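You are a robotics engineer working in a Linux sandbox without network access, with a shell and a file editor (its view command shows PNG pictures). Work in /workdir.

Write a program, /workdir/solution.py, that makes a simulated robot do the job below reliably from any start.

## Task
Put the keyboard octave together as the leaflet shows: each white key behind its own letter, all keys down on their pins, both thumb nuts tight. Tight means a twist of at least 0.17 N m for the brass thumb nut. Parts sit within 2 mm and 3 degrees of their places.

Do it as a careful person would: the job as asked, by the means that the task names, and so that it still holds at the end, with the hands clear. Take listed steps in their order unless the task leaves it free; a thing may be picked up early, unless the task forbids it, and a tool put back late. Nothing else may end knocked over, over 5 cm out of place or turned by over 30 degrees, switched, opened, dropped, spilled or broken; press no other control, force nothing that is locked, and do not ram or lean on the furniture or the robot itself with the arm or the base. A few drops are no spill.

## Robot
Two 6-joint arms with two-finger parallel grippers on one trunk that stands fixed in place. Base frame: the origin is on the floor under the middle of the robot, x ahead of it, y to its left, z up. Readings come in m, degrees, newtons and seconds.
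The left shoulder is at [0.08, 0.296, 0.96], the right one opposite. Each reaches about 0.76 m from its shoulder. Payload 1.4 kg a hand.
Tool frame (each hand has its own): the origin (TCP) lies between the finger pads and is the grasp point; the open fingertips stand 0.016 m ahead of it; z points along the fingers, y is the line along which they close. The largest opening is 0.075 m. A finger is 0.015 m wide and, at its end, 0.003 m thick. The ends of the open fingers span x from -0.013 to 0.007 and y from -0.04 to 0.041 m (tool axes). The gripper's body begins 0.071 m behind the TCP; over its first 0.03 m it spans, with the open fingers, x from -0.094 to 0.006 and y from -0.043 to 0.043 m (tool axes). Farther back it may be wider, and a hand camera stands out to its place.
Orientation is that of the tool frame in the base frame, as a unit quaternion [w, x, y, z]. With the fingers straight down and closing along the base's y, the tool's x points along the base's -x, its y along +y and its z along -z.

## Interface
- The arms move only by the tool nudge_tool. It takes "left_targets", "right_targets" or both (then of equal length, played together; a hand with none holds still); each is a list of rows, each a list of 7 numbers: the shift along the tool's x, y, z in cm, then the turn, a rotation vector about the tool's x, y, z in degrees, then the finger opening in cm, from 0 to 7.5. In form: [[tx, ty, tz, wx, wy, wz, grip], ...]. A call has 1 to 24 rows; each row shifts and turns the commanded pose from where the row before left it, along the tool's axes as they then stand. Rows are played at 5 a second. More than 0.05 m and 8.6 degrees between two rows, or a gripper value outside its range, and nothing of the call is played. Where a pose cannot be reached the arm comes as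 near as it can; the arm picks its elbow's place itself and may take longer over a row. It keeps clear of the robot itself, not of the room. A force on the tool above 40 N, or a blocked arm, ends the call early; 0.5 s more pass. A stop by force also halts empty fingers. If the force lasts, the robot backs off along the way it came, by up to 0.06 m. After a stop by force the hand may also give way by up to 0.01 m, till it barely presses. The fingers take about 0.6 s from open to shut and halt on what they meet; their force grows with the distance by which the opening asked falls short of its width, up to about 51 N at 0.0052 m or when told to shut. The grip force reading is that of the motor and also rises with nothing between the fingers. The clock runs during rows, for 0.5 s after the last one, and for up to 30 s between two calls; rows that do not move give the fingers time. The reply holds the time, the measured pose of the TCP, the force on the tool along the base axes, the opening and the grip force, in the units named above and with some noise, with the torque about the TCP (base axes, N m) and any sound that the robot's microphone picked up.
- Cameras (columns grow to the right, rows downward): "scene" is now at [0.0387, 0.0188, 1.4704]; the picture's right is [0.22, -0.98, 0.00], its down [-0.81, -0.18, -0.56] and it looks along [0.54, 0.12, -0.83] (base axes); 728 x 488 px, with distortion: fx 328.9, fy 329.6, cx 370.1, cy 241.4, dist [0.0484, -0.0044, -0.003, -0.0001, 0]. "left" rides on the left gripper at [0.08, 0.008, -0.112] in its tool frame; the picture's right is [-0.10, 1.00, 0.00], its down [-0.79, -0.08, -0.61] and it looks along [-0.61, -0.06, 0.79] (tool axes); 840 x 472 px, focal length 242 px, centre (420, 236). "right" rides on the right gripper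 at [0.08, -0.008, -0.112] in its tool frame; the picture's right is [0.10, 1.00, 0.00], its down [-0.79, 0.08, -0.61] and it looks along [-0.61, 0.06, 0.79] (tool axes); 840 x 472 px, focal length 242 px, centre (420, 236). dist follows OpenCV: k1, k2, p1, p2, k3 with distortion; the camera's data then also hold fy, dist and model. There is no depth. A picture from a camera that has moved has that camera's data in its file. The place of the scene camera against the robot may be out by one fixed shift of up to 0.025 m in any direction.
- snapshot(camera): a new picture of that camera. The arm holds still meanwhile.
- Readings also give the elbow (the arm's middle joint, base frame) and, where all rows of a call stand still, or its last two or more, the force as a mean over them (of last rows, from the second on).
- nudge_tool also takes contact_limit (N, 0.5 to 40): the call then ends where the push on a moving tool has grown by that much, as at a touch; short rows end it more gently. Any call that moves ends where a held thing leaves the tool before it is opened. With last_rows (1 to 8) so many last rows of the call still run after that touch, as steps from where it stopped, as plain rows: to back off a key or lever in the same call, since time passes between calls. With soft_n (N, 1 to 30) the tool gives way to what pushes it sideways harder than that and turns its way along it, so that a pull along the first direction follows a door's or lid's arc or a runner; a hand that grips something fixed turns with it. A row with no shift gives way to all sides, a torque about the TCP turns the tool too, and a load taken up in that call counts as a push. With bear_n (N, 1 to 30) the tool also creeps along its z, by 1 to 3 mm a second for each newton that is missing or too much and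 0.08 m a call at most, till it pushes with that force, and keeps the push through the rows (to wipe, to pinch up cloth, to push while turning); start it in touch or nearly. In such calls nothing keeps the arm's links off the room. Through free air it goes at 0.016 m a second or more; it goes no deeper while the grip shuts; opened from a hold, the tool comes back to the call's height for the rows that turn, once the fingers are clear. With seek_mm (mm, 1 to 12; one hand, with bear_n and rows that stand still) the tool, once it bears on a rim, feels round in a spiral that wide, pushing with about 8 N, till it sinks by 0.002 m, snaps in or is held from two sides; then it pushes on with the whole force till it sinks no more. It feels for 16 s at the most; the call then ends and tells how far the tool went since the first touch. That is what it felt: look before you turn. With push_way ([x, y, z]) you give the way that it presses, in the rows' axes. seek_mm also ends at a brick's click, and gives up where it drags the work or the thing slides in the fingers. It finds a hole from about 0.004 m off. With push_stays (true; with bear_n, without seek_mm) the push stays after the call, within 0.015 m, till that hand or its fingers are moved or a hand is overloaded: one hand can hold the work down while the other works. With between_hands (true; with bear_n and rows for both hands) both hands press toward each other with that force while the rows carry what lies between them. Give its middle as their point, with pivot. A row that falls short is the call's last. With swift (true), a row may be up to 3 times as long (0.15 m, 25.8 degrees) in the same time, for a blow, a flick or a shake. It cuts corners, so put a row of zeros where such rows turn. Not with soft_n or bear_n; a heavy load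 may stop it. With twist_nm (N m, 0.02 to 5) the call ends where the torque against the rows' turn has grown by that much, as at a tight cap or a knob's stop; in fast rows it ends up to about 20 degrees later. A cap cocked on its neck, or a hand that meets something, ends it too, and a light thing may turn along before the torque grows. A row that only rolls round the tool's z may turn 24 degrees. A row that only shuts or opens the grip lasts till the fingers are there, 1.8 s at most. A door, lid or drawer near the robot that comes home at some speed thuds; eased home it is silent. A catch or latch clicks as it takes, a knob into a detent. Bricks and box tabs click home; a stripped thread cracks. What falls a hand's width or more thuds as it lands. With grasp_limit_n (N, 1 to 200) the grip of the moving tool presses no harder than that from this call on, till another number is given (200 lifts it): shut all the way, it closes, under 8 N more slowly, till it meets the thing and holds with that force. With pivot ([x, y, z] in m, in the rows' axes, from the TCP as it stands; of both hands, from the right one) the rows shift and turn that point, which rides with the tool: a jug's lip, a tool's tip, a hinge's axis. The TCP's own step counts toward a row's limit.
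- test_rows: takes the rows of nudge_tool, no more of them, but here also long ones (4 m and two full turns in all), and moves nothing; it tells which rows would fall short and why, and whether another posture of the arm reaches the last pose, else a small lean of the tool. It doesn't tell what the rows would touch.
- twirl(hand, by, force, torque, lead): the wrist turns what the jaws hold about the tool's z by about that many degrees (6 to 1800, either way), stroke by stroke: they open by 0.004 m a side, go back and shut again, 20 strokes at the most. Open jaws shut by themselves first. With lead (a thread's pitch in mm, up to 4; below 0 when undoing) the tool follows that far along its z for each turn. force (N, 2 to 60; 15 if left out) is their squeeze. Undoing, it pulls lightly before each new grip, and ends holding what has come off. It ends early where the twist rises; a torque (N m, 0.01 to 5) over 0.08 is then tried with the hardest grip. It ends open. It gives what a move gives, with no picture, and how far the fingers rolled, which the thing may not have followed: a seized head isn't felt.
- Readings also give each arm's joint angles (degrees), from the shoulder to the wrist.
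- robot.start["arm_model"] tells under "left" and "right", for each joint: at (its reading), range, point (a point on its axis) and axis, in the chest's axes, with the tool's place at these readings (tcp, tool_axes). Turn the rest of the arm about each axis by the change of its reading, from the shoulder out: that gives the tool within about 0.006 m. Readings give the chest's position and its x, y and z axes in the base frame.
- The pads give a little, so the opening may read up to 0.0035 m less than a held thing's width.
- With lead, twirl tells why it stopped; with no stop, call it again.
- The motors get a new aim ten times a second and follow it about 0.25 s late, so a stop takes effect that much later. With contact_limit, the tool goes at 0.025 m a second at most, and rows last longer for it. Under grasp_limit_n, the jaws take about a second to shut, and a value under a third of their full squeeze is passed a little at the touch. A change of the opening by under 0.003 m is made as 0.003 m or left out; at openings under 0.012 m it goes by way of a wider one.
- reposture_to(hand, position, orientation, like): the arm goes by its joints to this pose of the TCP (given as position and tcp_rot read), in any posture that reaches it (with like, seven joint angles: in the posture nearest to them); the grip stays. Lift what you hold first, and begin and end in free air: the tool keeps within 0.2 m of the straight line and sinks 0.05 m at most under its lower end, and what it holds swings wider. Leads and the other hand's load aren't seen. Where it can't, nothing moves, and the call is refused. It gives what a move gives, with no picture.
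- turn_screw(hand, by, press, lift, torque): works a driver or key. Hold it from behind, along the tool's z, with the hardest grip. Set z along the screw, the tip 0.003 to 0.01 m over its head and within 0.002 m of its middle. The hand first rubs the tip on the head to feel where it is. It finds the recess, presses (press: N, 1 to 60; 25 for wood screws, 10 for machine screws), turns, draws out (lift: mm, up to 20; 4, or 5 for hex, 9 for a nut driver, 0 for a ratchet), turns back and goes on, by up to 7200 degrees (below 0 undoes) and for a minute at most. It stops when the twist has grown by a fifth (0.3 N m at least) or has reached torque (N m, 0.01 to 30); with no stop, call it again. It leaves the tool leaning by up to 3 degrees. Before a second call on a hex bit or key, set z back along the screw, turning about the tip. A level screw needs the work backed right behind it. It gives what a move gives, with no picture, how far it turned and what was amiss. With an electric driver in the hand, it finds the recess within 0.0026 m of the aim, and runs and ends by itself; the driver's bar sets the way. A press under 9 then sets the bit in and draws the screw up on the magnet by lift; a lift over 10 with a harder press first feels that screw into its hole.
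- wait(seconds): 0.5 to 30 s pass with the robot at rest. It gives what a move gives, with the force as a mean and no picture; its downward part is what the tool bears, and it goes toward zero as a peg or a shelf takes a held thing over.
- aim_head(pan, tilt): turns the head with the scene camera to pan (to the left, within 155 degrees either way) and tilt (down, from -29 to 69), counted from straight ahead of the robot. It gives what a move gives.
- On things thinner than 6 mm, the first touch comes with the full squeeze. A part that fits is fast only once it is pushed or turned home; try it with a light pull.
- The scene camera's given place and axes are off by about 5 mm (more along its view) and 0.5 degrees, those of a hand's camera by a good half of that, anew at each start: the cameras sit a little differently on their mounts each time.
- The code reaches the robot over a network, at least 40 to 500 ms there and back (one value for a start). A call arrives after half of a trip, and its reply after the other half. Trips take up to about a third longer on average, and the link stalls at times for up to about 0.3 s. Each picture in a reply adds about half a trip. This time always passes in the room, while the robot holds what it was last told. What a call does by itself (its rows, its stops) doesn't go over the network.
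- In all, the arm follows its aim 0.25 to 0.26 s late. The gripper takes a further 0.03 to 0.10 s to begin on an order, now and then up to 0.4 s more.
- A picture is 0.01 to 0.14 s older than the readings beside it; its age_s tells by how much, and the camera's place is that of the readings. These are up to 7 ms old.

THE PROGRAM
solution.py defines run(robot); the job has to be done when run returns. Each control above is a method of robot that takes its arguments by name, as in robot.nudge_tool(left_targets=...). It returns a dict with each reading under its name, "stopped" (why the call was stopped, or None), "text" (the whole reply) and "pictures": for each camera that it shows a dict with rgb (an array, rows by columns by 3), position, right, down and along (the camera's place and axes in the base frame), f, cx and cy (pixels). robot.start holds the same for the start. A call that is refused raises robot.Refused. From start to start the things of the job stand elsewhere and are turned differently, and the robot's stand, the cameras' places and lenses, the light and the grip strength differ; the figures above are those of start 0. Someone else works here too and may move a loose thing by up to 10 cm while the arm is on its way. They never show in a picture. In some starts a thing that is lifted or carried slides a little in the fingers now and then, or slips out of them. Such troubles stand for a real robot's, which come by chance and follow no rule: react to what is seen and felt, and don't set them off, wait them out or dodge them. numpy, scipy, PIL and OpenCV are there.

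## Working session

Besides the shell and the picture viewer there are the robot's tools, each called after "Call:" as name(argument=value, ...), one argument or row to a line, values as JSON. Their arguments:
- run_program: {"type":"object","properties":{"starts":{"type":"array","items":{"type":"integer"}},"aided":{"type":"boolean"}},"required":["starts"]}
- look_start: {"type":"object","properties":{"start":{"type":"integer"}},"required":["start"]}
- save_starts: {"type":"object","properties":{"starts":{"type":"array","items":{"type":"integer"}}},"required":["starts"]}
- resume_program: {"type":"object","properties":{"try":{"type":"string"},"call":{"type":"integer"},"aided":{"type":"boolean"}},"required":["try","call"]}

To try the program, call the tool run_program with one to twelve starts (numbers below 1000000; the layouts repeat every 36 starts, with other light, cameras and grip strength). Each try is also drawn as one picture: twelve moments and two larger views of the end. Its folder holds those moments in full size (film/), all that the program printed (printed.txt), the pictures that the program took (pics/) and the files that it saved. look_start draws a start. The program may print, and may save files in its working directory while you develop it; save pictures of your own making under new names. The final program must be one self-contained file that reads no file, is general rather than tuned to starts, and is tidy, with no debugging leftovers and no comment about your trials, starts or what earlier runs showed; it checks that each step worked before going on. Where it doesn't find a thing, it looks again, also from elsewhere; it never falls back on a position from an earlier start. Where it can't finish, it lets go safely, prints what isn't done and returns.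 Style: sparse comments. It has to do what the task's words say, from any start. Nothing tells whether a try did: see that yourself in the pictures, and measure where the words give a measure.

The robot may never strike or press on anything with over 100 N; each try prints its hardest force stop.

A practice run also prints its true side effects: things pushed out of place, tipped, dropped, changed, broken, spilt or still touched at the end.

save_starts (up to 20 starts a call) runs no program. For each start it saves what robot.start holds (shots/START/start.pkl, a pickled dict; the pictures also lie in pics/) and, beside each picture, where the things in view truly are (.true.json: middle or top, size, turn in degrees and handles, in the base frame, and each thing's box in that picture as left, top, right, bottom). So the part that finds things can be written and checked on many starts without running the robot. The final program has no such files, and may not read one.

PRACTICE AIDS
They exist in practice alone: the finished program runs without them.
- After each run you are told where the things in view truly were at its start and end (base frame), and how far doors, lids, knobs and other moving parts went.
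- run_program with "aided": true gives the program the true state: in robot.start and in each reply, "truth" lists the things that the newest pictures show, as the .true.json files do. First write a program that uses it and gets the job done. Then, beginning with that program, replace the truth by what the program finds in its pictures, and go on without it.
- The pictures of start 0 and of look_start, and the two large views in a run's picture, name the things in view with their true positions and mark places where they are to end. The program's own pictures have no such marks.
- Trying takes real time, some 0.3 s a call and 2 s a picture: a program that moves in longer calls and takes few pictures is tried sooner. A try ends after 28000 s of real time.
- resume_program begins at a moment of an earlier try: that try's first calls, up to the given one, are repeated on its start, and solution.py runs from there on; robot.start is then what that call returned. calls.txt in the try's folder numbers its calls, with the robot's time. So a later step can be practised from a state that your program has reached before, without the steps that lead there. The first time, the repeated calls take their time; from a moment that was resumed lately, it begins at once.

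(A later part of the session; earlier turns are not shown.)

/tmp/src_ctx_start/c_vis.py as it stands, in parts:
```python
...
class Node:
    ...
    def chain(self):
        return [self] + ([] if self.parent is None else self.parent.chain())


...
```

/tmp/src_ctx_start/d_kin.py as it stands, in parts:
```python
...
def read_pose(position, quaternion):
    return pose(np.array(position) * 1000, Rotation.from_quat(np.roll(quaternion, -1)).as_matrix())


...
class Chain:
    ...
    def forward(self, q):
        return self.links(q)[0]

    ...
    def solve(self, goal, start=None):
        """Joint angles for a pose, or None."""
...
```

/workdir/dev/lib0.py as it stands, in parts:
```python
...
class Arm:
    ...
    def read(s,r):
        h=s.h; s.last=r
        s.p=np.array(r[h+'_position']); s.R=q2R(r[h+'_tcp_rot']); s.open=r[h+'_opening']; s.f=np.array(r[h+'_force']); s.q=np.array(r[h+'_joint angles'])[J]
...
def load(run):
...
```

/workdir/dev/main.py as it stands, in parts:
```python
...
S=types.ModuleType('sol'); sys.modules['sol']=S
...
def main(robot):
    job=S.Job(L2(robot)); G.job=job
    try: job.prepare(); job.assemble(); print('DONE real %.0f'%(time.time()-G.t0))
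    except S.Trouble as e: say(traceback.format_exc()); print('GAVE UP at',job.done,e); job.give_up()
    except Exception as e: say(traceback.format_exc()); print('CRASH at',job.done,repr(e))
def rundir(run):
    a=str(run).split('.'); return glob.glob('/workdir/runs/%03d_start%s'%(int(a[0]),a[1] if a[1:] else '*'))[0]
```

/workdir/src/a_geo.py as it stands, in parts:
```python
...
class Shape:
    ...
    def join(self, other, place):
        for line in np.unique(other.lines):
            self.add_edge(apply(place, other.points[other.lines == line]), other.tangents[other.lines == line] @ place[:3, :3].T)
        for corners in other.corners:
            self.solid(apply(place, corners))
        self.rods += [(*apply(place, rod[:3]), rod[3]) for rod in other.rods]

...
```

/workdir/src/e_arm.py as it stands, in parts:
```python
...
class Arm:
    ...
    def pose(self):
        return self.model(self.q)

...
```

```bash
cd /workdir; cat dev/lib0.py; cat > /tmp/a.py <<'E'
exec(open('/workdir/dev/main.py').read())
from lib0 import load
L=load(rundir('30.7'))
for i in list(range(560,586))+list(range(754,764)):
    n,kw,r=L[i]
    print(i,n,len(kw.get('right_targets',[])),r.get('right_position'),r.get('right_joint angles'),r.get('right_force'),r.get('stopped'))
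print(L[0][2]['arm_model']['right']['range'])
E
python /tmp/a.py
```

```text
import numpy as np, time, pickle, os
from scipy.spatial.transform import Rotation as Rot
def q2R(q): return Rot.from_quat([q[1],q[2],q[3],q[0]]).as_matrix()
def R2q(R):
    q=Rot.from_matrix(R).as_quat(); return [q[3],q[0],q[1],q[2]]
def rv(v): return Rot.from_rotvec(v).as_matrix()
def logR(R): return Rot.from_matrix(R).as_rotvec()
def Rz(a): return rv([0,0,np.radians(a)])
def Ry(a): return rv([0,np.radians(a),0])
def Rx(a): return rv([np.radians(a),0,0])
DOWN=np.diag([-1.,1,-1])
def ori(yaw,tilt): return Rz(yaw)@Ry(-tilt)@DOWN
J=[0,1,3,4,5,6]
class Kin:
    def __init__(s,m,chest):
        s.at=np.array(m['at'])[J]; s.rng=np.array(m['range'])[J]
        s.pt=np.array(m['point'])[J]+chest; s.ax=np.array(m['axis'],float)[J]; s.ax/=np.linalg.norm(s.ax,axis=1)[:,None]
        s.tcp=np.array(m['tcp'])+chest
        u,_,vt=np.linalg.svd(np.array(m['tool_axes']).T); s.R=u@vt
    def fk(s,q,jac=False):
        R=np.eye(3);t=np.zeros(3);A=[];P=[]
        for i in range(6):
            A.append(R@s.ax[i]);P.append(R@s.pt[i]+t)
            r=rv(s.ax[i]*np.radians(q[i]-s.at[i])); t=t+R@(s.pt[i]-r@s.pt[i]); R=R@r
        p=R@s.tcp+t
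        if jac:
            A=np.array(A);P=np.array(P)
            return p,R@s.R,np.vstack([np.cross(A,p-P).T,A.T])
        return p,R@s.R
    def ik(s,p,R,q0=None):
        q=np.array(s.at if q0 is None else q0,float)
        for i in range(60):
            pp,RR,Jm=s.fk(q,True)
            e=np.r_[p-pp,0.2*logR(R@RR.T)]; Jm[3:]*=0.2
            if np.linalg.norm(e)<1e-5: break
            d=np.linalg.solve(Jm.T@Jm+1e-5*np.eye(6),Jm.T@e); d*=min(1,0.4/np.abs(d).max())
            q=np.clip(q+np.degrees(d),s.rng[:,0],s.rng[:,1])
        return q,np.linalg.norm(e)
class Arm:
    def __init__(s,robot,h):
        s.r=robot;s.h=h;st=robot.start
        s.kin=Kin(st['arm_model'][h],np.array(st['chest position'])) if 'arm_model' in st else None
        s.read(st); s.cp=s.p.copy(); s.cR=s.R.copy(); s.g=s.open*100
    def read(s,r):
        h=s.h; s.last=r
        s.p=np.array(r[h+'_position']); s.R=q2R(r[h+'_tcp_rot']); s.open=r[h+'_opening']; s.f=np.array(r[h+'_force']); s.q=np.array(r[h+'_joint angles'])[J]
    def rows(s,p,R,g=None,step=0.03,astep=7,n=None):
        if g is not None: s.g=g
        g=min(7.5,s.g)
        w=logR(s.cR.T@R); d=p-s.cp
        if n is None: n=int(max(1,np.ceil(np.linalg.norm(d)/step),np.ceil(np.degrees(np.linalg.norm(w))/astep)))
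        out=[]
        for i in range(n):
            out.append([*(100*s.cR.T@d/n),*np.degrees(w/n),g]); s.cR=s.cR@rv(w/n)
        s.cp=np.array(p,float); s.cR=R.copy()
        return [[float(x) for x in r] for r in out]
    def go(s,p,R,g=None,step=0.03,still=0,n=None,**kw):
        rows=s.rows(np.array(p,float),R,g,step,n=n)+[[0,0,0,0,0,0,float(min(7.5,s.g))]]*still
        for i in range(0,len(rows),24):
            t=time.time()
            r=s.r.nudge_tool(**{s.h+'_targets':rows[i:i+24]},**kw); s.read(r); s.dt=time.time()-t
            if r['stopped']: print('STOP',r['stopped']); break
        return r
    def rep(s,tag=''):
        print(tag,s.h,'t',s.last['t'],'cmd',s.cp.round(4),'err mm',((s.p-s.cp)*1000).round(1),'deg',np.degrees(logR(s.R@s.cR.T)).round(2),'F',s.f,'q',s.q,'open',s.open,'pics',list(s.last.get('pictures',{})),'dt %.1f'%s.dt)
class Log:
    def __init__(s,robot):
        s.robot=robot; s.start=robot.start; s.Refused=robot.Refused; s.f=open('log.pkl','wb'); s.tag=''; s.put('start',{},robot.start)
    def put(s,name,kw,r):
        d={k:v for k,v in r.items() if k!='pictures'}
        d['pictures']={c:{k:v for k,v in p.items() if k!='rgb'} for c,p in r.get('pictures',{}).items()}
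        pickle.dump((name,kw,d,s.tag),s.f); s.f.flush()
    def __getattr__(s,name):
        fn=getattr(s.robot,name)
        def call(**kw):
            r=fn(**kw); s.put(name,kw,r); return r
        return call
def load(run):
    import glob,cv2
    d=glob.glob('/workdir/runs/%03d_*'%run)[0] if isinstance(run,int) else run
    f=open(d+'/log.pkl','rb'); out=[]
    while True:
        try: out.append(pickle.load(f))
        except Exception: break
    files={c:sorted(glob.glob(d+'/pics/*_%s.png'%c),key=lambda x:int(os.path.basename(x).split('_')[0])) for c in('left','right','scene')}
    for e in out:
        for c,p in e[2]['pictures'].items():
            p['file']=files[c].pop(0) if files[c] else None
    return outTraceback (most recent call last):
  File "/tmp/a.py", line 5, in <module>
    n,kw,r=L[i]
    ^^^^^^
ValueError: too many values to unpack (expected 3)
```

```bash
cd /workdir; sed -i 's/n,kw,r=L\[i\]/n,kw,r,_=L[i]/' /tmp/a.py; python /tmp/a.py
```

```text
560 snapshot 0 None None None None
561 nudge_tool 14 [0.3095, -0.2833, 0.8191] [3.5, 9.2, 0.0, 133.1, 29.5, 88.9, -2.2] [1.2, 0.7, 0.1] None
562 snapshot 0 None None None None
563 nudge_tool 6 [0.3008, -0.2838, 0.7894] [3.7, 13.4, 0.0, 137.0, 22.3, 89.2, -1.7] [-0.7, -0.5, -0.7] None
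564 snapshot 0 None None None None
565 nudge_tool 7 [0.2995, -0.2834, 0.7729] [3.8, 16.5, 0.0, 138.4, 17.8, 89.2, -1.7] [-1.1, -0.5, -1.2] None
566 nudge_tool 3 [0.3013, -0.2833, 0.7746] [3.7, 16.0, 0.0, 138.4, 17.7, 89.2, -1.7] [-1.2, 0.2, -0.7] None
567 nudge_tool 3 [0.3012, -0.2834, 0.7745] [3.7, 16.0, 0.0, 138.5, 17.7, 89.2, -1.7] [-0.1, -0.1, -0.2] None
568 nudge_tool 7 [0.3018, -0.2828, 0.8055] [3.8, 10.2, 0.0, 136.1, 25.7, 89.2, -1.6] [0.2, -0.8, -0.6] None
569 snapshot 0 None None None None
570 nudge_tool 20 [0.493, -0.035, 0.846] [29.6, 65.7, 0.0, 33.3, 73.0, 91.7, 28.8] [2.8, 2.7, 1.7] None
571 snapshot 0 None None None None
572 nudge_tool 7 [0.493, -0.034, 0.8254] [29.8, 66.0, 0.0, 37.4, 68.8, 91.9, 28.8] [9.8, 5.7, 2.9] None
573 nudge_tool 3 [0.4927, -0.0348, 0.8255] [29.7, 65.4, 0.0, 38.4, 68.3, 91.7, 28.8] [1.3, -0.4, -1.1] None
574 nudge_tool 3 [0.4977, -0.0321, 0.8327] [29.6, 65.2, 0.0, 37.2, 68.2, 91.5, 28.8] [-10.5, -6.4, -2.1] None
575 nudge_tool 3 [0.4949, -0.0329, 0.83] [29.6, 66.2, 0.0, 36.0, 69.5, 91.3, 28.8] [-8.5, -4.6, -0.3] None
576 nudge_tool 3 [0.4973, -0.0318, 0.8339] [29.6, 66.2, 0.0, 35.1, 69.8, 91.4, 28.8] [-10.6, -5.9, -1.5] None
577 nudge_tool 3 [0.4932, -0.0347, 0.8298] [29.6, 66.2, 0.0, 36.0, 70.1, 91.3, 28.8] [-7.7, -4.5, -1.4] None
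578 nudge_tool 3 [0.4942, -0.0332, 0.8309] [29.5, 66.2, 0.0, 35.8, 69.9, 91.1, 28.8] [-7.2, -3.9, -0.5] None
579 nudge_tool 2 [0.4972, -0.0316, 0.8356] [29.6, 66.2, 0.0, 34.6, 70.3, 91.2, 28.5] [-6.5, -4.0, -0.3] None
580 nudge_tool 3 [0.4908, -0.0357, 0.8254] [29.5, 66.2, 0.0, 37.0, 69.7, 91.1, 28.6] [-9.6, -5.4, -1.6] None
581 nudge_tool 3 [0.4912, -0.0342, 0.8238] [29.6, 66.1, 0.0, 37.5, 69.1, 91.0, 28.7] [-3.2, -1.6, -2.1] None
582 nudge_tool 3 [0.4942, -0.0333, 0.8269] [29.6, 66.2, 0.0, 36.5, 69.2, 91.2, 28.8] [3.7, 2.4, -0.1] None
583 snapshot 0 None None None None
584 nudge_tool 9 [0.4924, -0.0362, 0.8579] [29.4, 69.9, 0.0, 22.3, 80.8, 91.3, 28.5] [6.5, 3.5, 0.4] None
585 nudge_tool 14 [0.3028, -0.2823, 0.8099] [3.9, 11.6, 0.0, 133.1, 29.7, 89.2, -1.5] [0.7, 0.7, -1.2] None
754 snapshot 0 None None None None
755 nudge_tool 16 [0.2994, -0.2823, 0.8161] [3.8, 8.3, 0.0, 135.1, 29.1, 89.0, -1.6] [1.9, 0.3, -0.6] None
756 snapshot 0 None None None None
757 nudge_tool 6 [0.2918, -0.2809, 0.7894] [4.1, 11.6, 0.0, 139.3, 21.5, 89.0, -0.9] [1.0, 0.3, -0.6] None
758 snapshot 0 None None None None
759 nudge_tool 7 [0.2904, -0.2821, 0.773] [4.2, 14.7, 0.0, 140.8, 16.9, 89.3, -1.3] [-2.3, 0.1, 0.3] None
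760 nudge_tool 3 [0.291, -0.2816, 0.7738] [4.2, 14.6, 0.0, 140.8, 17.0, 89.2, -1.2] [-0.7, 0.8, 0.0] stopped in row 1 (right hand): the force on the tool passed its limit at 40 N (the readings are from after the stop); the commanded pose is now the measured one
761 reposture_to 0 [0.2911, -0.282, 0.7739] [4.1, 14.6, 0.0, 140.8, 17.0, 89.2, -1.3] [1.6, 0.4, 1.2] None
762 nudge_tool 3 [0.2908, -0.2821, 0.774] [4.1, 14.6, 0.0, 140.8, 17.0, 89.2, -1.3] [1.6, 0.9, -0.2] None
763 nudge_tool 8 [0.29, -0.2817, 0.8127] [4.2, 6.9, 0.0, 137.9, 27.5, 89.2, -1.3] [-1.5, -0.5, -1.4] None
[[-148.0, 173.0], [-88.0, 118.0], [0.0, 0.0], [2.0, 175.0], [-88.0, 88.0], [2.0, 178.0], [-118.0, 118.0]]
```

```bash
cd /workdir; ls runs/030_start7 | grep -v '^d0\|^ck' ; ls runs/030_start7/film; sed -n '758,764p' runs/030_start7/calls.txt | cut -c1-200; cat > /tmp/a.py <<'E'
exec(open('/workdir/dev/main.py').read())
from lib0 import load
L=load(rundir('30.7'))
print(L[760][2]['text']); print(L[760][1])
print(L[797][2]['text']); print(L[797][1])
L=load(rundir('30.8'))
print(L[318][2]['text']); print(L[318][1])
for i in range(310,320):
    n,kw,r,_=L[i]
    print(i,n,len(kw.get('left_targets',[])),r.get('left_position'),r.get('left_joint angles'),r.get('left_force'),r.get('stopped'))
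E
python /tmp/a.py; awk '$1>=305 && $1<=330' runs/030_start8/trace.txt | cut -c1-170
```

```text
calls.txt
film
film.png
log.pkl
pics
printed.txt
solution.py
trace.txt
views.pkl
00_0s.png
01_65s.png
02_106s.png
03_167s.png
04_258s.png
05_360s.png
06_559s.png
07_727s.png
08_892s.png
09_1046s.png
10_1164s.png
11_1307s.png
758 1215.2 s snapshot
759 1217.5 s nudge_tool
760 1218.5 s nudge_tool
761 1219.3 s reposture_to
762 1220.7 s nudge_tool
763 1223.0 s nudge_tool
764 1228.0 s nudge_tool
t: 1218.5
left_position: [0.1214, 0.6002, 1.0054]
left_tcp_rot: [0.086, -0.623, 0.774, 0.066]
left_force: [0.0, 0.5, 0.0]
left_mean force: [0.22, -0.19, 0.19]
left_moment: [0.01, 0.0, 0.04]
left_opening: 0.0596
left_grip_force: 0.1
left_joint angles: [-78.6, 5.9, 0.0, 91.6, 70.1, 89.6, -0.8]
left_elbow: [0.069, 0.346, 1.2231]
right_position: [0.291, -0.2816, 0.7738]
right_tcp_rot: [0.067, -0.048, 0.997, 0.009]
right_force: [-0.7, 0.8, 0.0]
right_mean force: [0.45, -0.01, 1.47]
right_moment: [0.02, 0.0, -0.01]
right_opening: 0.0098
right_grip_force: 59.9
right_joint angles: [4.2, 14.6, 0.0, 140.8, 17.0, 89.2, -1.2]
right_elbow: [0.1461, -0.294, 1.2151]
right joints allow a turn about the tool's z of: [130.0, -120.0]
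chest position: [-0.0001, -0.0, 0.9599]
chest axes: [[1.0, 0.0, 0.0], [0.0, 1.0, 0.0], [0.0, 0.0, 1.0]]
head pan, tilt: [3.8, 62.6]
stops so far: 1, the hardest at 40 N
stopped in row 1 (right hand): the force on the tool passed its limit at 40 N (the readings are from after the stop); the commanded pose is now the measured one
{'right_targets': [[5.684341886080802e-15, 0.0, 0.0, 2.2635711123988482e-17, 7.292555559536867e-16, 3.4169372394512845e-16, 0.0], [5.684341886080802e-15, 0.0, 0.0, 2.2635711123988482e-17, 7.292555559536867e-16, 3.4169372394512845e-16, 0.0], [5.684341886080802e-15, 0.0, 0.0, 2.2635711123988482e-17, 7.292555559536867e-16, 3.4169372394512845e-16, 0.0]]}
t: 1282.6
left_position: [0.1214, 0.6002, 1.0054]
left_tcp_rot: [0.085, -0.623, 0.774, 0.065]
left_force: [0.0, 0.6, 0.2]
left_moment: [-0.01, 0.0, -0.05]
left_opening: 0.0596
left_grip_force: 0.1
left_joint angles: [-78.6, 5.9, 0.0, 91.6, 70.1, 89.6, -0.8]
left_elbow: [0.069, 0.346, 1.2231]
right_position: [0.4933, -0.0311, 0.8322]
right_tcp_rot: [0.046, -0.009, 0.999, 0.023]
right_force: [0.4, 0.1, -0.4]
right_moment: [0.0, 0.07, -0.02]
right_opening: 0.0098
right_grip_force: 60.4
right_joint angles: [29.6, 77.0, 0.0, 13.9, 83.2, 90.3, 28.5]
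right_elbow: [0.3011, -0.163, 1.0188]
right hand out of reach, approached as far as the arm can: row 1 (row 1: the arm can't take that pose from this posture; short by 0.004 m and 0.0 degrees)
right joints allow a turn about the tool's z of: [90.0, 0.0]
chest position: [-0.0001, -0.0, 0.9599]
chest axes: [[1.0, 0.0, 0.0], [0.0, 1.0, 0.0], [0.0, 0.0, 1.0]]
head pan, tilt: [3.8, 62.6]
stops so far: 1, the hardest at 40 N
{'right_targets': [[0.004208122037937301, 0.2802008940724936, -0.08815414476456454, -0.2126152451138174, -0.18862804372285405, -0.021760142254904087, 0.0], [0.2797670006934482, -1.0904996082250027, 0.04334679832079473, 3.049319571146551, 0.2439845909281645, -1.146440491696847, 0.0], [-0.2759792726973501, 0.8448092696346017, 0.02440953856255419, -2.286105859505012, -0.27039206781163894, 1.0735109670805922, 0.0]]}
t: 553.6
left_position: [0.3894, -0.1858, 0.7957]
left_tcp_rot: [0.367, -0.004, 0.93, 0.036]
left_force: [-1.9, 1.8, 0.8]
left_moment: [-0.06, -0.03, 0.04]
left_opening: 0.0301
left_grip_force: 0.1
left_joint angles: [63.5, 82.2, 0.0, 16.6, 62.7, 129.9, 57.2]
left_elbow: [0.186, 0.0479, 0.9958]
left hand out of reach, approached as far as the arm can: row 1 (row 1: the arm can't take that pose from this posture; short by 0.009 m and 1.0 degrees)
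right_position: [0.1235, -0.5991, 1.002]
right_tcp_rot: [0.081, 0.625, 0.774, -0.065]
right_force: [-0.3, 0.7, -0.3]
right_moment: [0.03, 0.0, 0.04]
right_opening: 0.0748
right_grip_force: 0.0
right_joint angles: [-78.1, 6.1, 0.0, 92.2, 69.8, 89.9, -0.1]
right_elbow: [0.07, -0.3469, 1.222]
left joints allow a turn about the tool's z of: [0.0, -60.0]
chest position: [-0.0, -0.0, 0.96]
chest axes: [[1.0, 0.0, 0.0], [0.0, 1.0, 0.0], [0.0, 0.0, 1.0]]
head pan, tilt: [18.8, 54.1]
{'left_targets': [[-1.0724738538445309, -0.6703167206465622, -0.6755348558341836, 1.003262987056088, -0.9311793220662499, -1.1053400179086883, 3.02], [1.9242796591631077, 1.0399700772345084, 1.2142370521703527, -2.460104551007998, 1.5774232015774305, 1.6716917912568934, 3.02], [1.8950853418243923, 1.0289599141953232, 1.223280118860356, -2.4810475035384876, 1.5442755280427523, 1.671690217233577, 3.02], [-2.729116070770658, -1.2017968490941349, -1.9714778990597268, 3.4415927604270395, -2.1635310144703133, -2.1149247391601285, 3.02]]}
310 nudge_tool 5 [0.39, -0.1743, 0.793] [63.0, 75.0, 0.0, 31.8, 55.3, 129.8, 55.9] [1.3, -2.0, -1.3] None
311 snapshot 0 None None None None
312 nudge_tool 7 [0.3877, -0.1785, 0.781] [63.5, 75.7, 0.0, 33.6, 52.4, 130.6, 56.4] [-1.0, 3.0, -0.3] None
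313 nudge_tool 3 [0.3889, -0.1791, 0.7852] [63.5, 75.7, 0.0, 32.6, 53.2, 130.5, 56.5] [-3.7, 8.4, 0.4] None
314 nudge_tool 3 [0.3891, -0.1808, 0.7941] [63.4, 75.7, 0.0, 30.4, 55.2, 130.1, 56.7] [-1.9, 2.2, 0.1] None
315 nudge_tool 4 [0.3911, -0.1825, 0.7934] [63.3, 76.7, 0.0, 28.5, 55.7, 130.0, 56.6] [-4.5, 10.4, 0.4] None
316 nudge_tool 4 [0.3901, -0.1836, 0.792] [63.3, 79.0, 0.0, 24.1, 58.3, 129.6, 56.8] [-1.5, -0.9, 2.0] None
317 nudge_tool 4 [0.3896, -0.1832, 0.792] [63.4, 82.2, 0.0, 17.5, 62.4, 129.9, 57.1] [-2.7, 2.8, 1.9] None
318 nudge_tool 4 [0.3894, -0.1858, 0.7957] [63.5, 82.2, 0.0, 16.6, 62.7, 129.9, 57.2] [-1.9, 1.8, 0.8] None
319 reposture_to 0 [0.389, -0.1862, 0.7962] [63.6, 82.2, 0.0, 16.6, 62.7, 129.9, 57.3] [-0.8, 1.6, 0.6] None
 305  534  carry= None real 628
 307  536   sight=  fr 0.88
 307  536  inspect= [ 0.   -0.    0.01 -0.04  0.   -0.06] 0.98
 307  536  checkpoint 307 10
 307  536  carry black(388,-161,5)0.42 left cost 3.4 tilt 42 at [-38.   0.  18.] -> None
 309  540    locate= 0.74/63 fix [-7.07 -2.06 -4.09] yaw 4.8
 311  542    locate= 0.95/68 fix [-4.62  0.21 -4.49] yaw 4.9
 318  554    TEXT left hand out of reach, approached as far as the arm can: row 1 (row 1: the arm can't take that pose from this posture; short by 0.009 m and 1.0 degrees
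 319  554   pick RAISED Stopped('the left arm stopped (out of reach)')
 319  554  carry RAISED Stopped('the left arm stopped (out of reach)')
 324  569  survey= frame [463.12 130.5   -1.45] 0.91 black(390,-36,-6)0.51 black(404,-124,-4)0.45 black(388,-161,5)0.43 black(393,-213,12)0.43 black(407,-81,3)0.42 rail(3
 324  569  carry black(390,-36,-6)0.51 left cost 0.5 tilt 20 at [-22.   0.  18.] -> None
 327  582    locate= 0.74/56 fix [-1.89 -2.13 -0.35] yaw -8.0
 329  585    locate= 0.89/96 fix [-2.5  -2.99 -0.7 ] yaw -7.9
```

```bash
cd /workdir; cat > dev/aims.py <<'E'
exec(open('/workdir/dev/main.py').read())
from lib0 import load
from scipy.spatial.transform import Rotation as R
def aims(run,name):
    L=load(rundir(run))
    class Rb: start=L[0][2]
    a=S.Arm(Rb,name); T=a.chain.forward(a.q); out=[]
    for i,(n,kw,r,_) in enumerate(L):
        if n=='nudge_tool' and name+'_targets' in kw:
            for row in kw[name+'_targets']:
                T=T@S.pose(np.array(row[:3])*10,R.from_rotvec(np.radians(row[3:6])).as_matrix())
        elif n=='reposture_to' and kw['hand']==name: T=S.read_pose(kw['position'],kw['orientation'])
        else: continue
        a.read(r); q=a.chain.solve(T)
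        if q is not None and not r.get('stopped'): out.append((i,len(kw.get(name+'_targets',[])),q,a.q.copy()))
    return out
if __name__=='__main__':
    for i,n,aim,q in aims(sys.argv[1],sys.argv[2]):
        if int(sys.argv[3])<=i<=int(sys.argv[4]): print(i,n,'q',q,'aim-q',aim-q)
E
python dev/aims.py 30.8 left 296 330; python dev/aims.py 30.7 right 536 590
```

```text
296 8 q [ 31.34  56.88  60.51  46.23 101.    22.72] aim-q [-0.02 -1.68  1.79 -1.16 -0.04  0.01]
298 3 q [ 31.36  56.95  60.03  46.82 101.02  22.91] aim-q [-0.16 -1.24  1.19 -0.81 -0.17 -0.19]
299 3 q [ 31.34  56.9   59.96  46.88 101.09  22.9 ] aim-q [-0.11 -0.95  0.79 -0.49 -0.16 -0.18]
301 8 q [ 31.46  57.95  61.87  43.82 101.11  22.89] aim-q [-0.05 -1.23  1.76 -1.56  0.31 -0.08]
303 2 q [ 31.36  58.02  61.61  44.09 101.01  22.91] aim-q [-0.03 -0.87  0.97 -0.7  -0.12 -0.21]
304 3 q [ 31.44  57.95  61.71  44.03 101.06  22.93] aim-q [-0.11 -0.8   0.87 -0.64 -0.18 -0.23]
305 8 q [ 31.38  56.58  56.58  51.08 101.    22.89] aim-q [-0.07 -1.9   2.1  -1.26 -0.17 -0.15]
306 3 q [ 31.44  56.61  56.51  51.11 101.02  22.91] aim-q [-0.13 -1.94  2.16 -1.3  -0.19 -0.16]
308 12 q [ 63.68  75.95  26.72  61.19 129.79  56.92] aim-q [ 0.17 -4.55  6.21 -3.6   0.54  0.07]
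310 5 q [ 62.98  75.02  31.82  55.32 129.83  55.92] aim-q [ 0.17 -3.34  4.89 -2.86  0.35 -0.15]
312 7 q [ 63.55  75.65  33.59  52.41 130.57  56.43] aim-q [ 0.04 -2.8   4.11 -2.2  -0.03 -0.17]
313 3 q [ 63.47  75.69  32.58  53.19 130.55  56.48] aim-q [ 0.06 -1.94  3.04 -1.47 -0.17 -0.12]
314 3 q [ 63.39  75.72  30.39  55.17 130.09  56.72] aim-q [ 0.05 -1.93  5.01 -3.15 -0.04 -0.28]
315 4 q [ 63.28  76.76  28.5   55.67 130.02  56.61] aim-q [ 0.09 -2.13  5.02 -2.19 -0.21  0.03]
316 4 q [ 63.31  78.98  24.12  58.34 129.63  56.8 ] aim-q [-0.06 -3.46  7.46 -3.57 -0.11 -0.17]
317 4 q [ 63.39  82.2   17.51  62.41 129.89  57.11] aim-q [-0.11 -4.54  9.64 -4.73 -0.29 -0.24]
318 4 q [ 63.52  82.27  16.62  62.67 129.88  57.22] aim-q [-0.15 -1.37  3.91 -0.98 -0.02 -0.02]
319 0 q [ 63.57  82.23  16.61  62.69 129.9   57.31] aim-q [-0.08 -1.87  2.07 -1.49 -0.05 -0.24]
320 3 q [ 63.56  82.22  15.7   62.88 129.87  57.23] aim-q [-0.07 -1.86  2.98 -1.68 -0.02 -0.16]
321 8 q [ 63.59  80.03  13.33  64.54 129.89  57.31] aim-q [-0.05 -3.77  4.45 -3.16 -0.05 -0.23]
322 24 q [ 17.7   40.57  41.93  64.33 117.08  38.62] aim-q [-0.06 -0.98 -0.72  1.38 -0.72 -0.52]
323 23 q [-77.84   4.12  92.94  69.41  90.13   0.08] aim-q [-0.19  0.52 -0.18 -0.06 -0.16 -0.23]
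325 14 q [ 2.13 32.35 80.39 52.47 98.99 20.58] aim-q [ 0.32  1.31 -1.55 -0.65  1.09  1.  ]
326 13 q [ 47.24  49.07  71.27  43.05 104.51  32.88] aim-q [ 0.15 -0.63  0.43  0.28  0.12 -0.05]
328 6 q [ 47.1   50.45  74.57  38.64 104.41  31.38] aim-q [ 0.   -0.07 -0.55  0.34 -0.07  0.12]
330 7 q [ 47.05  52.29  75.33  36.34 104.39  31.59] aim-q [-0.03 -0.18 -0.55  0.36  0.04 -0.04]
536 3 q [33.44 61.5  45.52 60.84 95.4  31.91] aim-q [-0.02 -0.87  0.76 -1.16 -0.08  0.04]
537 3 q [33.61 61.57 44.13 60.94 95.29 32.09] aim-q [-0.28 -0.2   0.76 -0.22 -0.19 -0.16]
538 3 q [33.58 61.56 45.8  60.93 95.61 32.03] aim-q [-0.08  0.14 -1.59  0.29 -0.08 -0.12]
539 3 q [33.42 61.43 44.86 60.7  95.53 32.1 ] aim-q [ 0.05 -0.15  0.21 -0.1  -0.02 -0.02]
540 3 q [33.51 61.47 44.89 60.92 95.29 32.11] aim-q [-0.19 -0.08 -0.07 -0.16 -0.22 -0.18]
541 3 q [33.54 61.45 44.76 60.89 95.39 32.11] aim-q [-0.14 -0.03 -0.   -0.08 -0.11 -0.18]
542 3 q [33.58 61.45 44.58 60.92 95.52 32.07] aim-q [-0.14 -0.03  0.21 -0.14 -0.15 -0.14]
543 3 q [33.61 61.54 45.39 61.07 95.4  32.11] aim-q [-0.14 -0.14 -0.63 -0.26  0.01 -0.21]
544 2 q [33.71 61.58 45.08 61.17 95.69 32.51] aim-q [-0.2  -0.08 -0.49 -0.22 -0.14 -0.47]
546 6 q [33.67 61.63 45.39 60.83 95.6  32.5 ] aim-q [-0.07  0.48 -0.77  0.23 -0.02 -0.16]
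547 6 q [33.67 62.74 44.29 61.35 95.71 32.47] aim-q [-0.07 -0.26  0.33 -0.29 -0.12 -0.13]
548 5 q [33.56 62.23 46.48 59.31 95.53 31.98] aim-q [-0.1  -0.62 -0.4   0.21 -0.24 -0.09]
550 5 q [33.57 61.54 47.97 58.01 95.57 31.63] aim-q [-0.05 -0.73 -0.17  0.11 -0.02 -0.09]
551 3 q [33.51 61.19 47.87 58.2  95.61 31.61] aim-q [-0.04 -0.22 -0.37  0.11 -0.13 -0.1 ]
553 8 q [33.52 61.99 49.08 56.5  95.48 31.69] aim-q [-0.12  0.2  -0.06 -0.54 -0.29 -0.23]
554 6 q [33.47 62.09 49.89 55.5  95.51 31.6 ] aim-q [-0.08  0.31 -0.37 -0.24 -0.31 -0.14]
556 2 q [33.45 62.1  49.76 55.57 95.51 31.59] aim-q [-0.09 -0.05 -0.34 -0.18 -0.11 -0.17]
557 3 q [33.46 62.09 49.79 55.51 95.53 31.59] aim-q [-0.09 -0.04 -0.37 -0.12 -0.12 -0.17]
558 8 q [33.49 61.5  43.67 62.67 95.53 31.61] aim-q [-0.14 -0.63 -0.31 -0.14 -0.1  -0.2 ]
559 3 q [33.53 61.52 43.62 62.71 95.58 31.62] aim-q [-0.18 -0.65 -0.25 -0.18 -0.16 -0.21]
561 14 q [  3.49   9.22 133.11  29.5   88.92  -2.19] aim-q [-0.48  0.54 -0.03 -0.27 -0.07 -0.29]
563 6 q [  3.64  13.42 136.97  22.3   89.25  -1.67] aim-q [-0.28 -0.01 -0.26 -0.19 -0.13 -0.23]
565 7 q [  3.75  16.45 138.4   17.82  89.25  -1.67] aim-q [-0.12  0.04 -0.59  0.08  0.04 -0.09]
566 3 q [  3.72  15.98 138.43  17.71  89.22  -1.67] aim-q [-0.15  0.36 -0.49  0.03 -0.07 -0.2 ]
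567 3 q [  3.71  15.98 138.47  17.67  89.23  -1.68] aim-q [-0.13  0.37 -0.54  0.07 -0.08 -0.2 ]
568 7 q [  3.81  10.14 136.08  25.77  89.21  -1.62] aim-q [-0.31  0.17 -0.18 -0.16 -0.08 -0.29]
570 20 q [29.63 65.65 33.28 73.01 91.72 28.77] aim-q [-0.07  0.09  0.47 -0.61 -0.12 -0.28]
572 7 q [29.78 65.95 37.39 68.83 91.89 28.82] aim-q [-0.05 -0.17 -0.66  0.13  0.06 -0.05]
573 3 q [29.67 65.42 38.39 68.28 91.73 28.78] aim-q [-0.05  0.09 -1.13  0.3  -0.05 -0.1 ]
574 3 q [29.59 65.19 37.21 68.23 91.52 28.79] aim-q [-0.08 -0.08  0.84 -0.19 -0.14 -0.22]
575 3 q [29.59 66.13 36.01 69.56 91.29 28.8 ] aim-q [-0.16 -0.76  1.51 -1.16 -0.1  -0.22]
576 3 q [29.6  66.14 35.09 69.83 91.41 28.8 ] aim-q [-0.17 -0.06  1.08 -0.52 -0.23 -0.22]
577 3 q [29.52 66.17 36.   70.12 91.31 28.78] aim-q [-0.07  0.3  -0.63 -0.26 -0.09 -0.19]
578 3 q [29.53 66.14 35.8  69.95 91.09 28.79] aim-q [-0.17  0.14 -0.04 -0.34 -0.09 -0.23]
579 2 q [29.58 66.21 34.58 70.26 91.19 28.53] aim-q [-0.2   0.17  0.98 -0.57 -0.21 -0.19]
580 3 q [29.49 66.18 37.   69.72 91.09 28.61] aim-q [-0.07  0.41 -1.87  0.3  -0.01 -0.3 ]
581 3 q [29.59 66.12 37.46 69.05 91.02 28.67] aim-q [-0.26 -0.15 -1.09  0.14 -0.1  -0.18]
582 3 q [29.56 66.23 36.52 69.21 91.21 28.8 ] aim-q [-0.13 -0.55  0.43 -0.41 -0.04 -0.27]
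584 9 q [29.42 69.86 22.27 80.79 91.28 28.52] aim-q [-0.01 -0.2  -1.22 -0.07 -0.18  0.06]
585 14 q [  3.87  11.59 133.08  29.69  89.19  -1.45] aim-q [-0.37  0.02 -0.16  0.04 -0.01 -0.54]
587 7 q [  3.82  15.77 135.16  23.68  89.21  -1.89] aim-q [-0.41 -0.06 -0.29  0.02 -0.15 -0.23]
588 8 q [  3.68  18.12 135.89  21.1   89.09  -1.9 ] aim-q [-0.26  0.67 -0.01 -1.5  -0.03 -0.2 ]
589 2 q [  3.68  18.05 135.88  21.18  89.09  -1.9 ] aim-q [-0.2   0.11 -0.23 -0.16 -0.09 -0.27]
590 3 q [  3.68  18.04 135.87  21.18  89.09  -1.9 ] aim-q [-0.2   0.13 -0.22 -0.16 -0.09 -0.27]
```

```bash
cd /workdir; cat > /tmp/a.py <<'E'
__name__='x'
exec(open('/workdir/dev/aims.py').read())
for run in (1,2,4,6,7,8,9,10):
  for name in('left','right'):
    A=aims('30.%d'%run,name); L=load(rundir('30.%d'%run))
    class Rb: start=L[0][2]
    c=S.Arm(Rb,name).chain
    rep=[i for i,n,a,q in A if n==0]
    D=np.array([(i,*(c.forward(a)-c.forward(q))[:3,3]) for i,n,a,q in A])
    print(run,name,'rep',rep[:5],' | '.join('%d %s'%(w[0,0],np.median(w[:,1:],0).round(1)) for w in np.array_split(D,min(6,len(D)//20+1))))
E
python /tmp/a.py
```

```text
1 left rep [1480] 1 [-0.4 -0.5  1.4] | 134 [ 1.8 -0.7  2. ] | 229 [ 1.3 -0.4  2.4] | 326 [ 2.8 -0.2  2.6] | 1049 [ 2.6  0.2 -0.3] | 1428 [ 1.5  0.8 -0.2]
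1 right rep [1687] 2 [0.1 0.4 2.4] | 534 [0.6 0.7 3.4] | 713 [0.7 0.2 2.9] | 905 [0.9 0.3 3.2] | 1226 [1.9 0.8 2.5] | 1524 [ 0.8  0.3 -0.6]
2 left rep [904, 932] 1 [ 1.6 -0.9  3.6] | 147 [ 1.5 -0.5  3.8] | 239 [ 1.2 -0.5  3.8] | 682 [ 0.4 -0.3  3.5] | 794 [-0.4  1.3  0.3] | 865 [-0.3  3.1  1.9]
2 right rep [1038] 2 [1.4 0.1 1.9] | 375 [ 1.5 -0.2  0.8] | 464 [ 0.9 -0.9  1.3] | 555 [ 2.1 -0.8  3. ] | 650 [ 1.8 -1.2  3.5] | 978 [ 1.7 -1.2  3.4]
4 left rep [259, 995, 1228] 1 [ 1.6 -0.3  2.2] | 170 [ 1.6 -1.   1.6] | 316 [ 1.  -0.3  2.2] | 702 [0.6 1.  2.3] | 924 [0.6 1.6 1.5] | 1122 [ 3.3 -0.4  5.9]
4 right rep [] 2 [0.9 0.7 2.2] | 474 [1.  0.9 2.3] | 539 [1.  0.9 2.1] | 604 [2.  0.1 0.2] | 781 [4.3 0.9 1.2] | 1022 [ 4.8 -1.1  3.2]
6 left rep [] 1 [ 1.  -0.7  1.3] | 137 [ 1.4 -1.1  2.3] | 195 [ 2.5 -0.6  2.3] | 254 [ 2.6 -0.2  3.3] | 312 [0.4 0.3 2.5] | 736 [-0.5  0.9  0.7]
6 right rep [] 2 [2.3 0.7 1.1] | 357 [1.7 0.7 1.4] | 434 [2.  0.5 1.2] | 519 [3.1 1.8 2.9] | 593 [2.9 2.2 2.1] | 713 [ 3.   0.5 -0.1]
7 left rep [] 1 [ 0.8 -0.1  0.8] | 81 [ 2.2 -0.7  1.3] | 139 [ 1.7 -0.7  2.3] | 196 [ 2.3 -0.3  2. ] | 248 [2.2 0.3 1.7] | 302 [ 2.6 -0.1  2.5]
7 right rep [761, 798] 2 [1.2 1.3 3.7] | 418 [1.8 0.7 3.3] | 493 [2.4 0.7 2.2] | 574 [ 2.1 -0.9  0.3] | 654 [ 2.4 -0.6  0.7] | 732 [ 1.6 -0.6  0.1]
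8 left rep [319, 1297, 1515] 1 [0.5 0.3 3.3] | 208 [0.2 0.5 3.2] | 376 [ 2.1 -1.   3.3] | 810 [ 3.  -0.3  3.9] | 1156 [3.  0.9 2.3] | 1385 [ 0.9  0.1 -2.3]
8 right rep [] 2 [1.8 0.8 1.4] | 559 [1.4 0.8 1.3] | 635 [2.2 0.2 1.9] | 748 [3.3 0.2 1.7] | 957 [ 3.3 -0.2 -1.4] | 1065 [ 2.1 -1.6  2.3]
9 left rep [856] 1 [0.8 0.1 1. ] | 110 [ 2.1 -0.5  1.6] | 192 [ 2.9 -0.9  1.8] | 271 [ 3.  -1.4  2.4] | 686 [ 2.4 -1.3  1.8] | 807 [ 2.6 -1.   3.8]
9 right rep [1030] 2 [1.1 0.  1.6] | 437 [ 1.9 -0.   1.9] | 537 [2.  0.6 2.3] | 633 [2.5 0.9 3.7] | 878 [ 2.  -0.3  2.3] | 961 [3.1 0.4 2.5]
10 left rep [1099, 1121] 1 [ 1.4 -0.6  2.4] | 141 [ 0.7 -0.4  3. ] | 230 [ 0.5 -0.1  3.3] | 314 [0.5 0.6 3. ] | 394 [ 1.6 -0.1  3.1] | 1066 [ 2.1 -0.3  2.5]
10 right rep [1252] 2 [1.1 0.9 2.6] | 503 [1.  1.2 3.3] | 639 [1.2 1.5 4.1] | 769 [0.8 1.6 4.6] | 903 [0.1 1.3 4.8] | 1150 [-0.1  1.2  3.8]
```

```bash
cd /workdir; cat > dev/stats.py <<'E'
exec(open('/workdir/dev/main.py').read())
from lib0 import load
import re
def rows(run):
    d=rundir(run); L=load(d); out=[]; cur=None
    def q(n,h):
        while h+'_joint angles' not in L[n][2]: n-=1
        return np.array(L[n][2][h+'_joint angles'])[S.JOINTS]
    for line in open(d+'/trace.txt'):
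        w=line.split()
        if len(w)<3 or not w[0].isdigit(): continue
        n=int(w[0])
        if w[2]=='carry' and w[3]!='RAISED':
            cur=dict(run=run,n=n,kind=w[3].split('(')[0],hand=w[4],cost=float(w[6]),tilt=int(w[8]),final=line.strip().endswith('None'),qp=None,qs=None,np=None,end=None,err='')
            out.append(cur)
        elif cur is None or cur['end']: continue
        elif w[2]=='locate=': cur['qp']=q(n,cur['hand'])
        elif w[2]=='pick=': cur['np']=n
        elif w[2]=='sight=' and cur['qs'] is None: cur['qs']=q(n,cur['hand'])
        elif w[2]=='carry=': cur['end']=n
        elif w[2]=='carry': cur['end']=n; cur['err']=line.split('RAISED')[1].strip()[:60]
    return out
if __name__=='__main__':
    R=[r for a in sys.argv[1:] for r in rows(a)]
    F=[r for r in R if r['qs'] is not None and r['end']]
    F.sort(key=lambda r:r['qs'][2])
    for r in F:
        if r['qs'][2]<55 or r['err'] or r['end']-r['np']>70: print(r['run'],r['n'],r['kind'],r['hand'],'tilt',r['tilt'],'q',r['qs'].round(),'calls',r['end']-r['np'],r['err'])
    for lo,hi in((0,40),(40,50),(50,60),(60,75),(75,90),(90,140)):
        x=[r['end']-r['np'] for r in F if lo<=r['qs'][2]<hi and r['kind'] not in('cheek','rail','nut')]
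        if x: print(lo,hi,len(x),np.median(x),np.mean(x).round())
    print('picks')
    for r in sorted([r for r in R if r['qp'] is not None],key=lambda r:r['qp'][2]):
        if r['qp'][2]<42: print(r['run'],r['n'],r['kind'],r['tilt'],r['qp'].round(),r['np'] and r['np']-r['n'],'' if r['np'] else r['err'])
E
python dev/stats.py 30.1 30.2 30.4 30.6 30.7 30.8 30.9 30.10
```

```text
30.7 716 black right tilt 5 q [29. 75. 15. 82. 92. 29.] calls 2 Trouble("the right arm can't reach along its way")
30.7 644 black right tilt 5 q [29. 73. 19. 80. 92. 29.] calls 34 Trouble("the right arm can't reach along its way")
30.7 765 black right tilt 5 q [30. 70. 24. 78. 92. 29.] calls 24 Stopped('the right arm stopped (out of reach)')
30.1 478 black right tilt 28 q [ 42.  68.  32.  60. 109.  42.] calls 232 Trouble("the right arm can't reach along its way")
30.7 593 black right tilt 5 q [30. 66. 32. 74. 92. 29.] calls 14 Trouble("the right arm can't reach along its way")
30.7 560 black right tilt 5 q [30. 66. 33. 73. 92. 29.] calls 14 Trouble("the right arm can't reach along its way")
30.10 332 B left tilt 36 q [ 48.  69.  34.  50. 115.  43.] calls 25 Trouble("the left arm can't reach along its way")
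30.9 510 cheek right tilt 42 q [ 50.  67.  35.  49. 121.  42.] calls 75 
30.1 381 black right tilt 36 q [ 48.  65.  39.  48. 118.  45.] calls 84 
30.2 209 G left tilt 28 q [ 42.  65.  40.  54. 111.  43.] calls 38 
30.9 347 black right tilt 28 q [ 42.  64.  40.  54. 108.  39.] calls 22 
30.8 486 black right tilt 42 q [ 49.  65.  41.  48. 121.  44.] calls 151 Trouble("the right arm can't reach along its way")
30.1 1316 rail right tilt 28 q [ 28.  61.  43.  58.  65. -56.] calls 51 
30.2 324 B left tilt 42 q [ 49.  66.  44.  40. 123.  45.] calls 25 
30.7 512 black right tilt 12 q [34. 60. 45. 62. 95. 32.] calls 38 
30.9 730 nut right tilt 42 q [41. 63. 45. 30. 91.  1.] calls 32 
30.2 403 black right tilt 20 q [34. 60. 46. 58. 99. 32.] calls 22 
30.8 1077 rail left tilt 12 q [ 16.  59.  46.  71.  78. -81.] calls 77 
30.1 1378 nut right tilt 47 q [46. 64. 47. 19. 97.  6.] calls 22 
30.2 673 rail left tilt 36 q [ 23.  60.  47.  56.  58. -57.] calls 44 
30.10 376 B left tilt 42 q [ 49.  64.  47.  38. 120.  42.] calls 34 
30.10 227 G left tilt 28 q [ 42.  60.  49.  48. 108.  40.] calls 26 
30.10 488 black right tilt 20 q [ 36.  58.  49.  56. 101.  31.] calls 30 
30.6 269 A left tilt 28 q [ 47.  60.  49.  48. 112.  49.] calls 21 
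30.9 280 B left tilt 28 q [ 42.  60.  49.  47. 109.  38.] calls 17 
30.4 1004 nut right tilt 28 q [35. 59. 50. 46. 89. -5.] calls 68 
30.6 301 B left tilt 36 q [ 51.  60.  50.  41. 119.  50.] calls 23 
30.8 693 black right tilt 42 q [ 46.  61.  50.  43. 119.  41.] calls 69 
30.2 563 cheek right tilt 36 q [ 44.  58.  50.  43. 113.  36.] calls 50 
30.4 416 black right tilt 36 q [ 47.  59.  50.  45. 116.  40.] calls 206 
30.7 263 B left tilt 28 q [ 43.  60.  50.  48. 108.  38.] calls 44 
30.9 430 black right tilt 20 q [ 34.  57.  51.  55. 101.  32.] calls 14 
30.10 709 cheek right tilt 36 q [ 44.  57.  52.  44. 114.  35.] calls 30 
30.10 791 rail right tilt 28 q [ 19.  56.  52.  61.  61. -72.] calls 61 
30.9 680 rail left tilt 28 q [ 20.  56.  52.  58.  62. -68.] calls 34 
30.4 654 black left tilt 12 q [29. 56. 53. 61. 96. 28.] calls 38 
30.2 168 F left tilt 28 q [ 40.  58.  53.  48. 110.  41.] calls 31 
30.10 269 A left tilt 36 q [ 46.  59.  54.  39. 115.  41.] calls 51 
30.8 1308 nut right tilt 36 q [32. 58. 54. 37. 85. -3.] calls 38 
30.7 354 black right tilt 28 q [ 43.  56.  55.  45. 107.  39.] calls 76 
30.10 864 nut right tilt 36 q [38. 56. 57. 31. 88. -5.] calls 144 
30.1 729 black right tilt 36 q [ 45.  54.  59.  38. 116.  42.] calls 119 
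30.6 526 cheek right tilt 36 q [ 48.  50.  66.  35. 115.  41.] calls 111 
30.1 886 black right tilt 28 q [ 39.  49.  67.  40. 109.  38.] calls 81 
30.8 919 cheek right tilt 42 q [ 40.  50.  68.  34. 116.  36.] calls 91 Trouble("the cheek block doesn't go down")
30.10 620 black right tilt 20 q [26. 44. 75. 42. 98. 22.] calls 76 
30.8 775 black left tilt 28 q [ 32.  45.  78.  33. 106.  22.] calls 72 
30.1 996 cheek left tilt 28 q [18. 33. 95. 26. 97. 12.] calls 71 Trouble("the cheek block doesn't go down")
30.1 1149 cheek right tilt 42 q [ 40.  36.  96.  16. 116.  35.] calls 83 Trouble("the cheek block doesn't go down")
30.8 367 black left tilt 42 q [ 24.  27. 115.  -0. 107.  11.] calls 103 
0 40 10 24.5 49.0
40 50 11 26.0 41.0
50 60 18 32.5 48.0
60 75 28 26.0 32.0
75 90 28 21.5 24.0
90 140 8 21.0 30.0
picks
30.8 307 black 42 [ 63.  75.  32.  55. 130.  56.] None Stopped('the left arm stopped (out of reach)')
30.1 1263 cheek 42 [ -2.  75.  33.  33.  68. -27.] 14 
30.8 367 black 42 [ 63.  73.  36.  53. 130.  56.] 14 
30.1 1149 cheek 42 [ -1.  74.  37.  31.  69. -27.] 15 
30.8 82 D 42 [-13.  73.  38.  31.  72. -30.] 8 
30.1 1515 nut 36 [ 8. 72. 40. 31. 96.  8.] 15 
30.2 563 cheek 36 [-14.  70.  40.  54. 121.  60.] 13 
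30.10 120 D 28 [ 4. 68. 41. 40. 90.  1.] 14 
30.1 255 G 36 [ 2. 71. 41. 33. 92.  3.] 14 
30.9 608 cheek 36 [ 18.  70.  41.  44.  62. -46.] 10 
30.9 95 D 28 [-1. 68. 42. 39. 96.  8.] 9 
30.1 284 A 36 [ 8. 71. 42. 33. 96.  8.] 10 
```

```bash
cd /workdir; sed -n 283,304p src/j_job.py; awk '$1>=416 && $1<=640' runs/030_start4/trace.txt | cut -c1-120 | head -75
```

```text
        self.sight(wide=True)
        for x, y in DETOURS:
            arc, touch = self.arc(apply(self.held.local, hole)), seat @ shift(x, y, meets) @ lean
            self.align(shift(*arc * 3 / arc[2]) @ touch, hole, (0.5, 0.42, 1.2, 1.2, 1.2, 0.7), True)
            self.dip(apply(self.held.local, hole), seat[2, 3] + meets - 3)
            if kind in ON_STUDS:
                self.work_down(shift(z=-depth) @ touch, hole)
            else:
                if self.spot(hole, seat)[2] < meets - 0.8:
                    self.lower(shift(z=-depth) @ touch @ inv(self.held.local), apply(self.held.local, hole), 1.5, 6)
                self.sight()
            spot = self.spot(hole, seat)
            if spot[2] < meets - depth + (2.8 if kind == "nut" else 2.5) and np.abs(spot[:2]).max() < 4:
                return
            self.move(shift(z=4.5) @ touch @ inv(self.held.local), pace=5, learn=False)
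            self.sight()
        raise Trouble(f"the {describe(kind)} doesn't go onto its pin")

    def seat(self, seat):
        """Turns the threaded part about its pin till it is in line, and lowers it."""
        kind = self.held.kind
        hole, end, _, meets, rest = fitting(kind)
 416  710   sight=  fr 0.91
 416  710  inspect= [-0.03  0.    0.01  0.04  0.01 -0.06] 0.81
 416  710  checkpoint 416 7
 416  710  carry black(372,-239,-12)0.35 right cost 1.4 tilt 36 at [-22.   0.  18.] -> None
 420  725    locate= 0.57/71 fix [ 9.14 -0.37  3.3 ] yaw -12.9
 422  728    locate= 0.94/63 fix [ 7.64 -0.18  3.43] yaw -12.8
 426  734   pick= open 9.9 score 0.95 in hand [ 2.92  0.17  0.11 -0.12 -0.68 -0.11]
 426  734   thread black
 428  740    sight= [-2.58  2.05 44.16  1.08 -0.47  0.17] fr 0.92 held 0.93 [ 2.66  0.22 -0.66]
 440  757    sight= [ 0.93 -0.68 23.51  0.83 -3.48  0.33] fr 0.92 held 0.83 [ 2.29  0.47 -0.67]
 452  774    sight= [-0.66 -0.65 20.4   0.67 -2.27 -0.01] fr 0.94 held 0.89 [ 2.17  0.35 -0.57]
 464  790    sight= [-1.08 -0.51 26.22 -0.54 -1.58 -0.02] fr 0.95 held 0.90 [ 2.18  0.56 -0.73]
 475  804    sight= [-0.2   0.12 26.6   0.36 -3.23  0.25] fr 0.95 held 0.95 [ 2.13  0.57 -0.72]
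 487  821    sight= [ 0.01  0.15 23.23  0.85 -3.25  0.16] fr 0.95 held 0.93 [ 2.1   0.63 -0.78]
 488  824    dip= True [-1.06 -0.65 19.4   0.76 -3.18  0.17]
 491  830    lower= False [-0.81  1.95 22.65  0.65 -0.59  0.14]
 492  830    sight= [-2.17  3.04 24.24  0.78 -1.32  0.29] fr 0.95 held 0.92 [ 2.27  1.44 -1.48]
 494  833    sight= [-3.63 -1.09 28.98  0.36  0.62  0.26] fr 0.95 held 0.87 [ 2.1   0.54 -0.8 ]
 506  849    sight= [-0.77 -0.65 18.72  0.92 -2.13 -0.18] fr 0.94 held 0.73 [ 2.12  0.88 -1.1 ]
 518  866    sight= [ 0.49  0.55 24.39  0.15 -2.13  0.36] fr 0.95 held 0.93 [ 2.1   0.83 -0.97]
 529  881    sight= [-1.07 -0.87 21.93  0.27 -3.59  0.29] fr 0.94 held 0.85 [ 2.    0.64 -0.75]
 541  897    sight= [-1.42 -1.3  22.59  0.41 -3.13  0.15] fr 0.93 held 0.87 [ 2.04  0.68 -0.85]
 553  914    sight= [-1.38 -0.68 24.52  0.08 -3.25  0.23] fr 0.93 held 0.83 [ 2.67  0.4  -1.01]
 554  917    dip= True [-3.1  -2.83 21.32 -0.53 -3.38  0.08]
 557  923    lower= False [-1.48  2.76 20.98  0.6  -0.69  0.13]
 558  923    sight= [-2.04  5.12 23.98  1.   -1.56  0.35] fr 0.93 held 0.94 [ 2.7   1.23 -1.62]
 560  926    sight= [-4.99  0.56 30.38  0.16 -0.24  0.35] fr 0.94 held 0.91 [ 2.11  1.75 -1.76]
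 572  943    sight= [ 0.46 -1.83 23.38 -0.93 -1.29 -0.32] fr 0.93 held 0.87 [ 2.05  0.62 -0.87]
 583  958    sight= [-2.57 -0.68 20.95  0.9  -3.43  0.27] fr 0.91 held 0.83 [ 0.33  1.39 -0.8 ]
 595  974    sight= [-1.44 -0.34 23.42 -0.22 -2.17 -0.03] fr 0.92 held 0.88 [ 1.45  1.07 -0.82]
 606  988    sight= [-2.96  0.83 24.56 -1.4  -3.81  0.14] fr 0.92 held 0.96 [ 1.9   0.79 -0.9 ]
 618 1006    sight= [-1.54  0.16 24.45 -0.81 -1.83  0.14] fr 0.94 held 0.95 [ 2.05  0.76 -0.98]
 621 1012    dip= False [-1.61 -0.18 21.46 -0.89 -2.05  0.16]
 625 1021    lower= True [-1.14  0.17 17.78  0.   -0.68 -0.05]
 626 1021    sight= [-0.65  0.29 18.45 -0.03 -1.12 -0.12] fr 0.93 held 0.93 [ 2.24  1.08 -1.34]
 626 1021   seat 
 628 1026    lower= True [-0.84  0.77  0.73 -0.02 -0.7   0.16]
 629 1026    sight= [-1.24  0.23  1.64 -0.12 -1.05  0.23] fr 0.91 held 0.90 [ 1.43  2.03 -1.69]
 632 1032  carry= None real 1400
 634 1035   sight=  fr 0.93
 634 1035  inspect= [-0.03 -0.07  0.02 -0.01  0.02  0.06] 0.82
 634 1035  checkpoint 634 6
 634 1035  carry black(264,-166,-2)0.37 right cost 5.1 tilt 12 at [-22.   0.  18.] -> [300. -47. -15.]
 636 1040    locate= 0.73/69 fix [7.04 0.24 5.9 ] yaw -3.8
 638 1043    locate= 0.98/75 fix [7.11 0.27 5.58] yaw -3.6
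```

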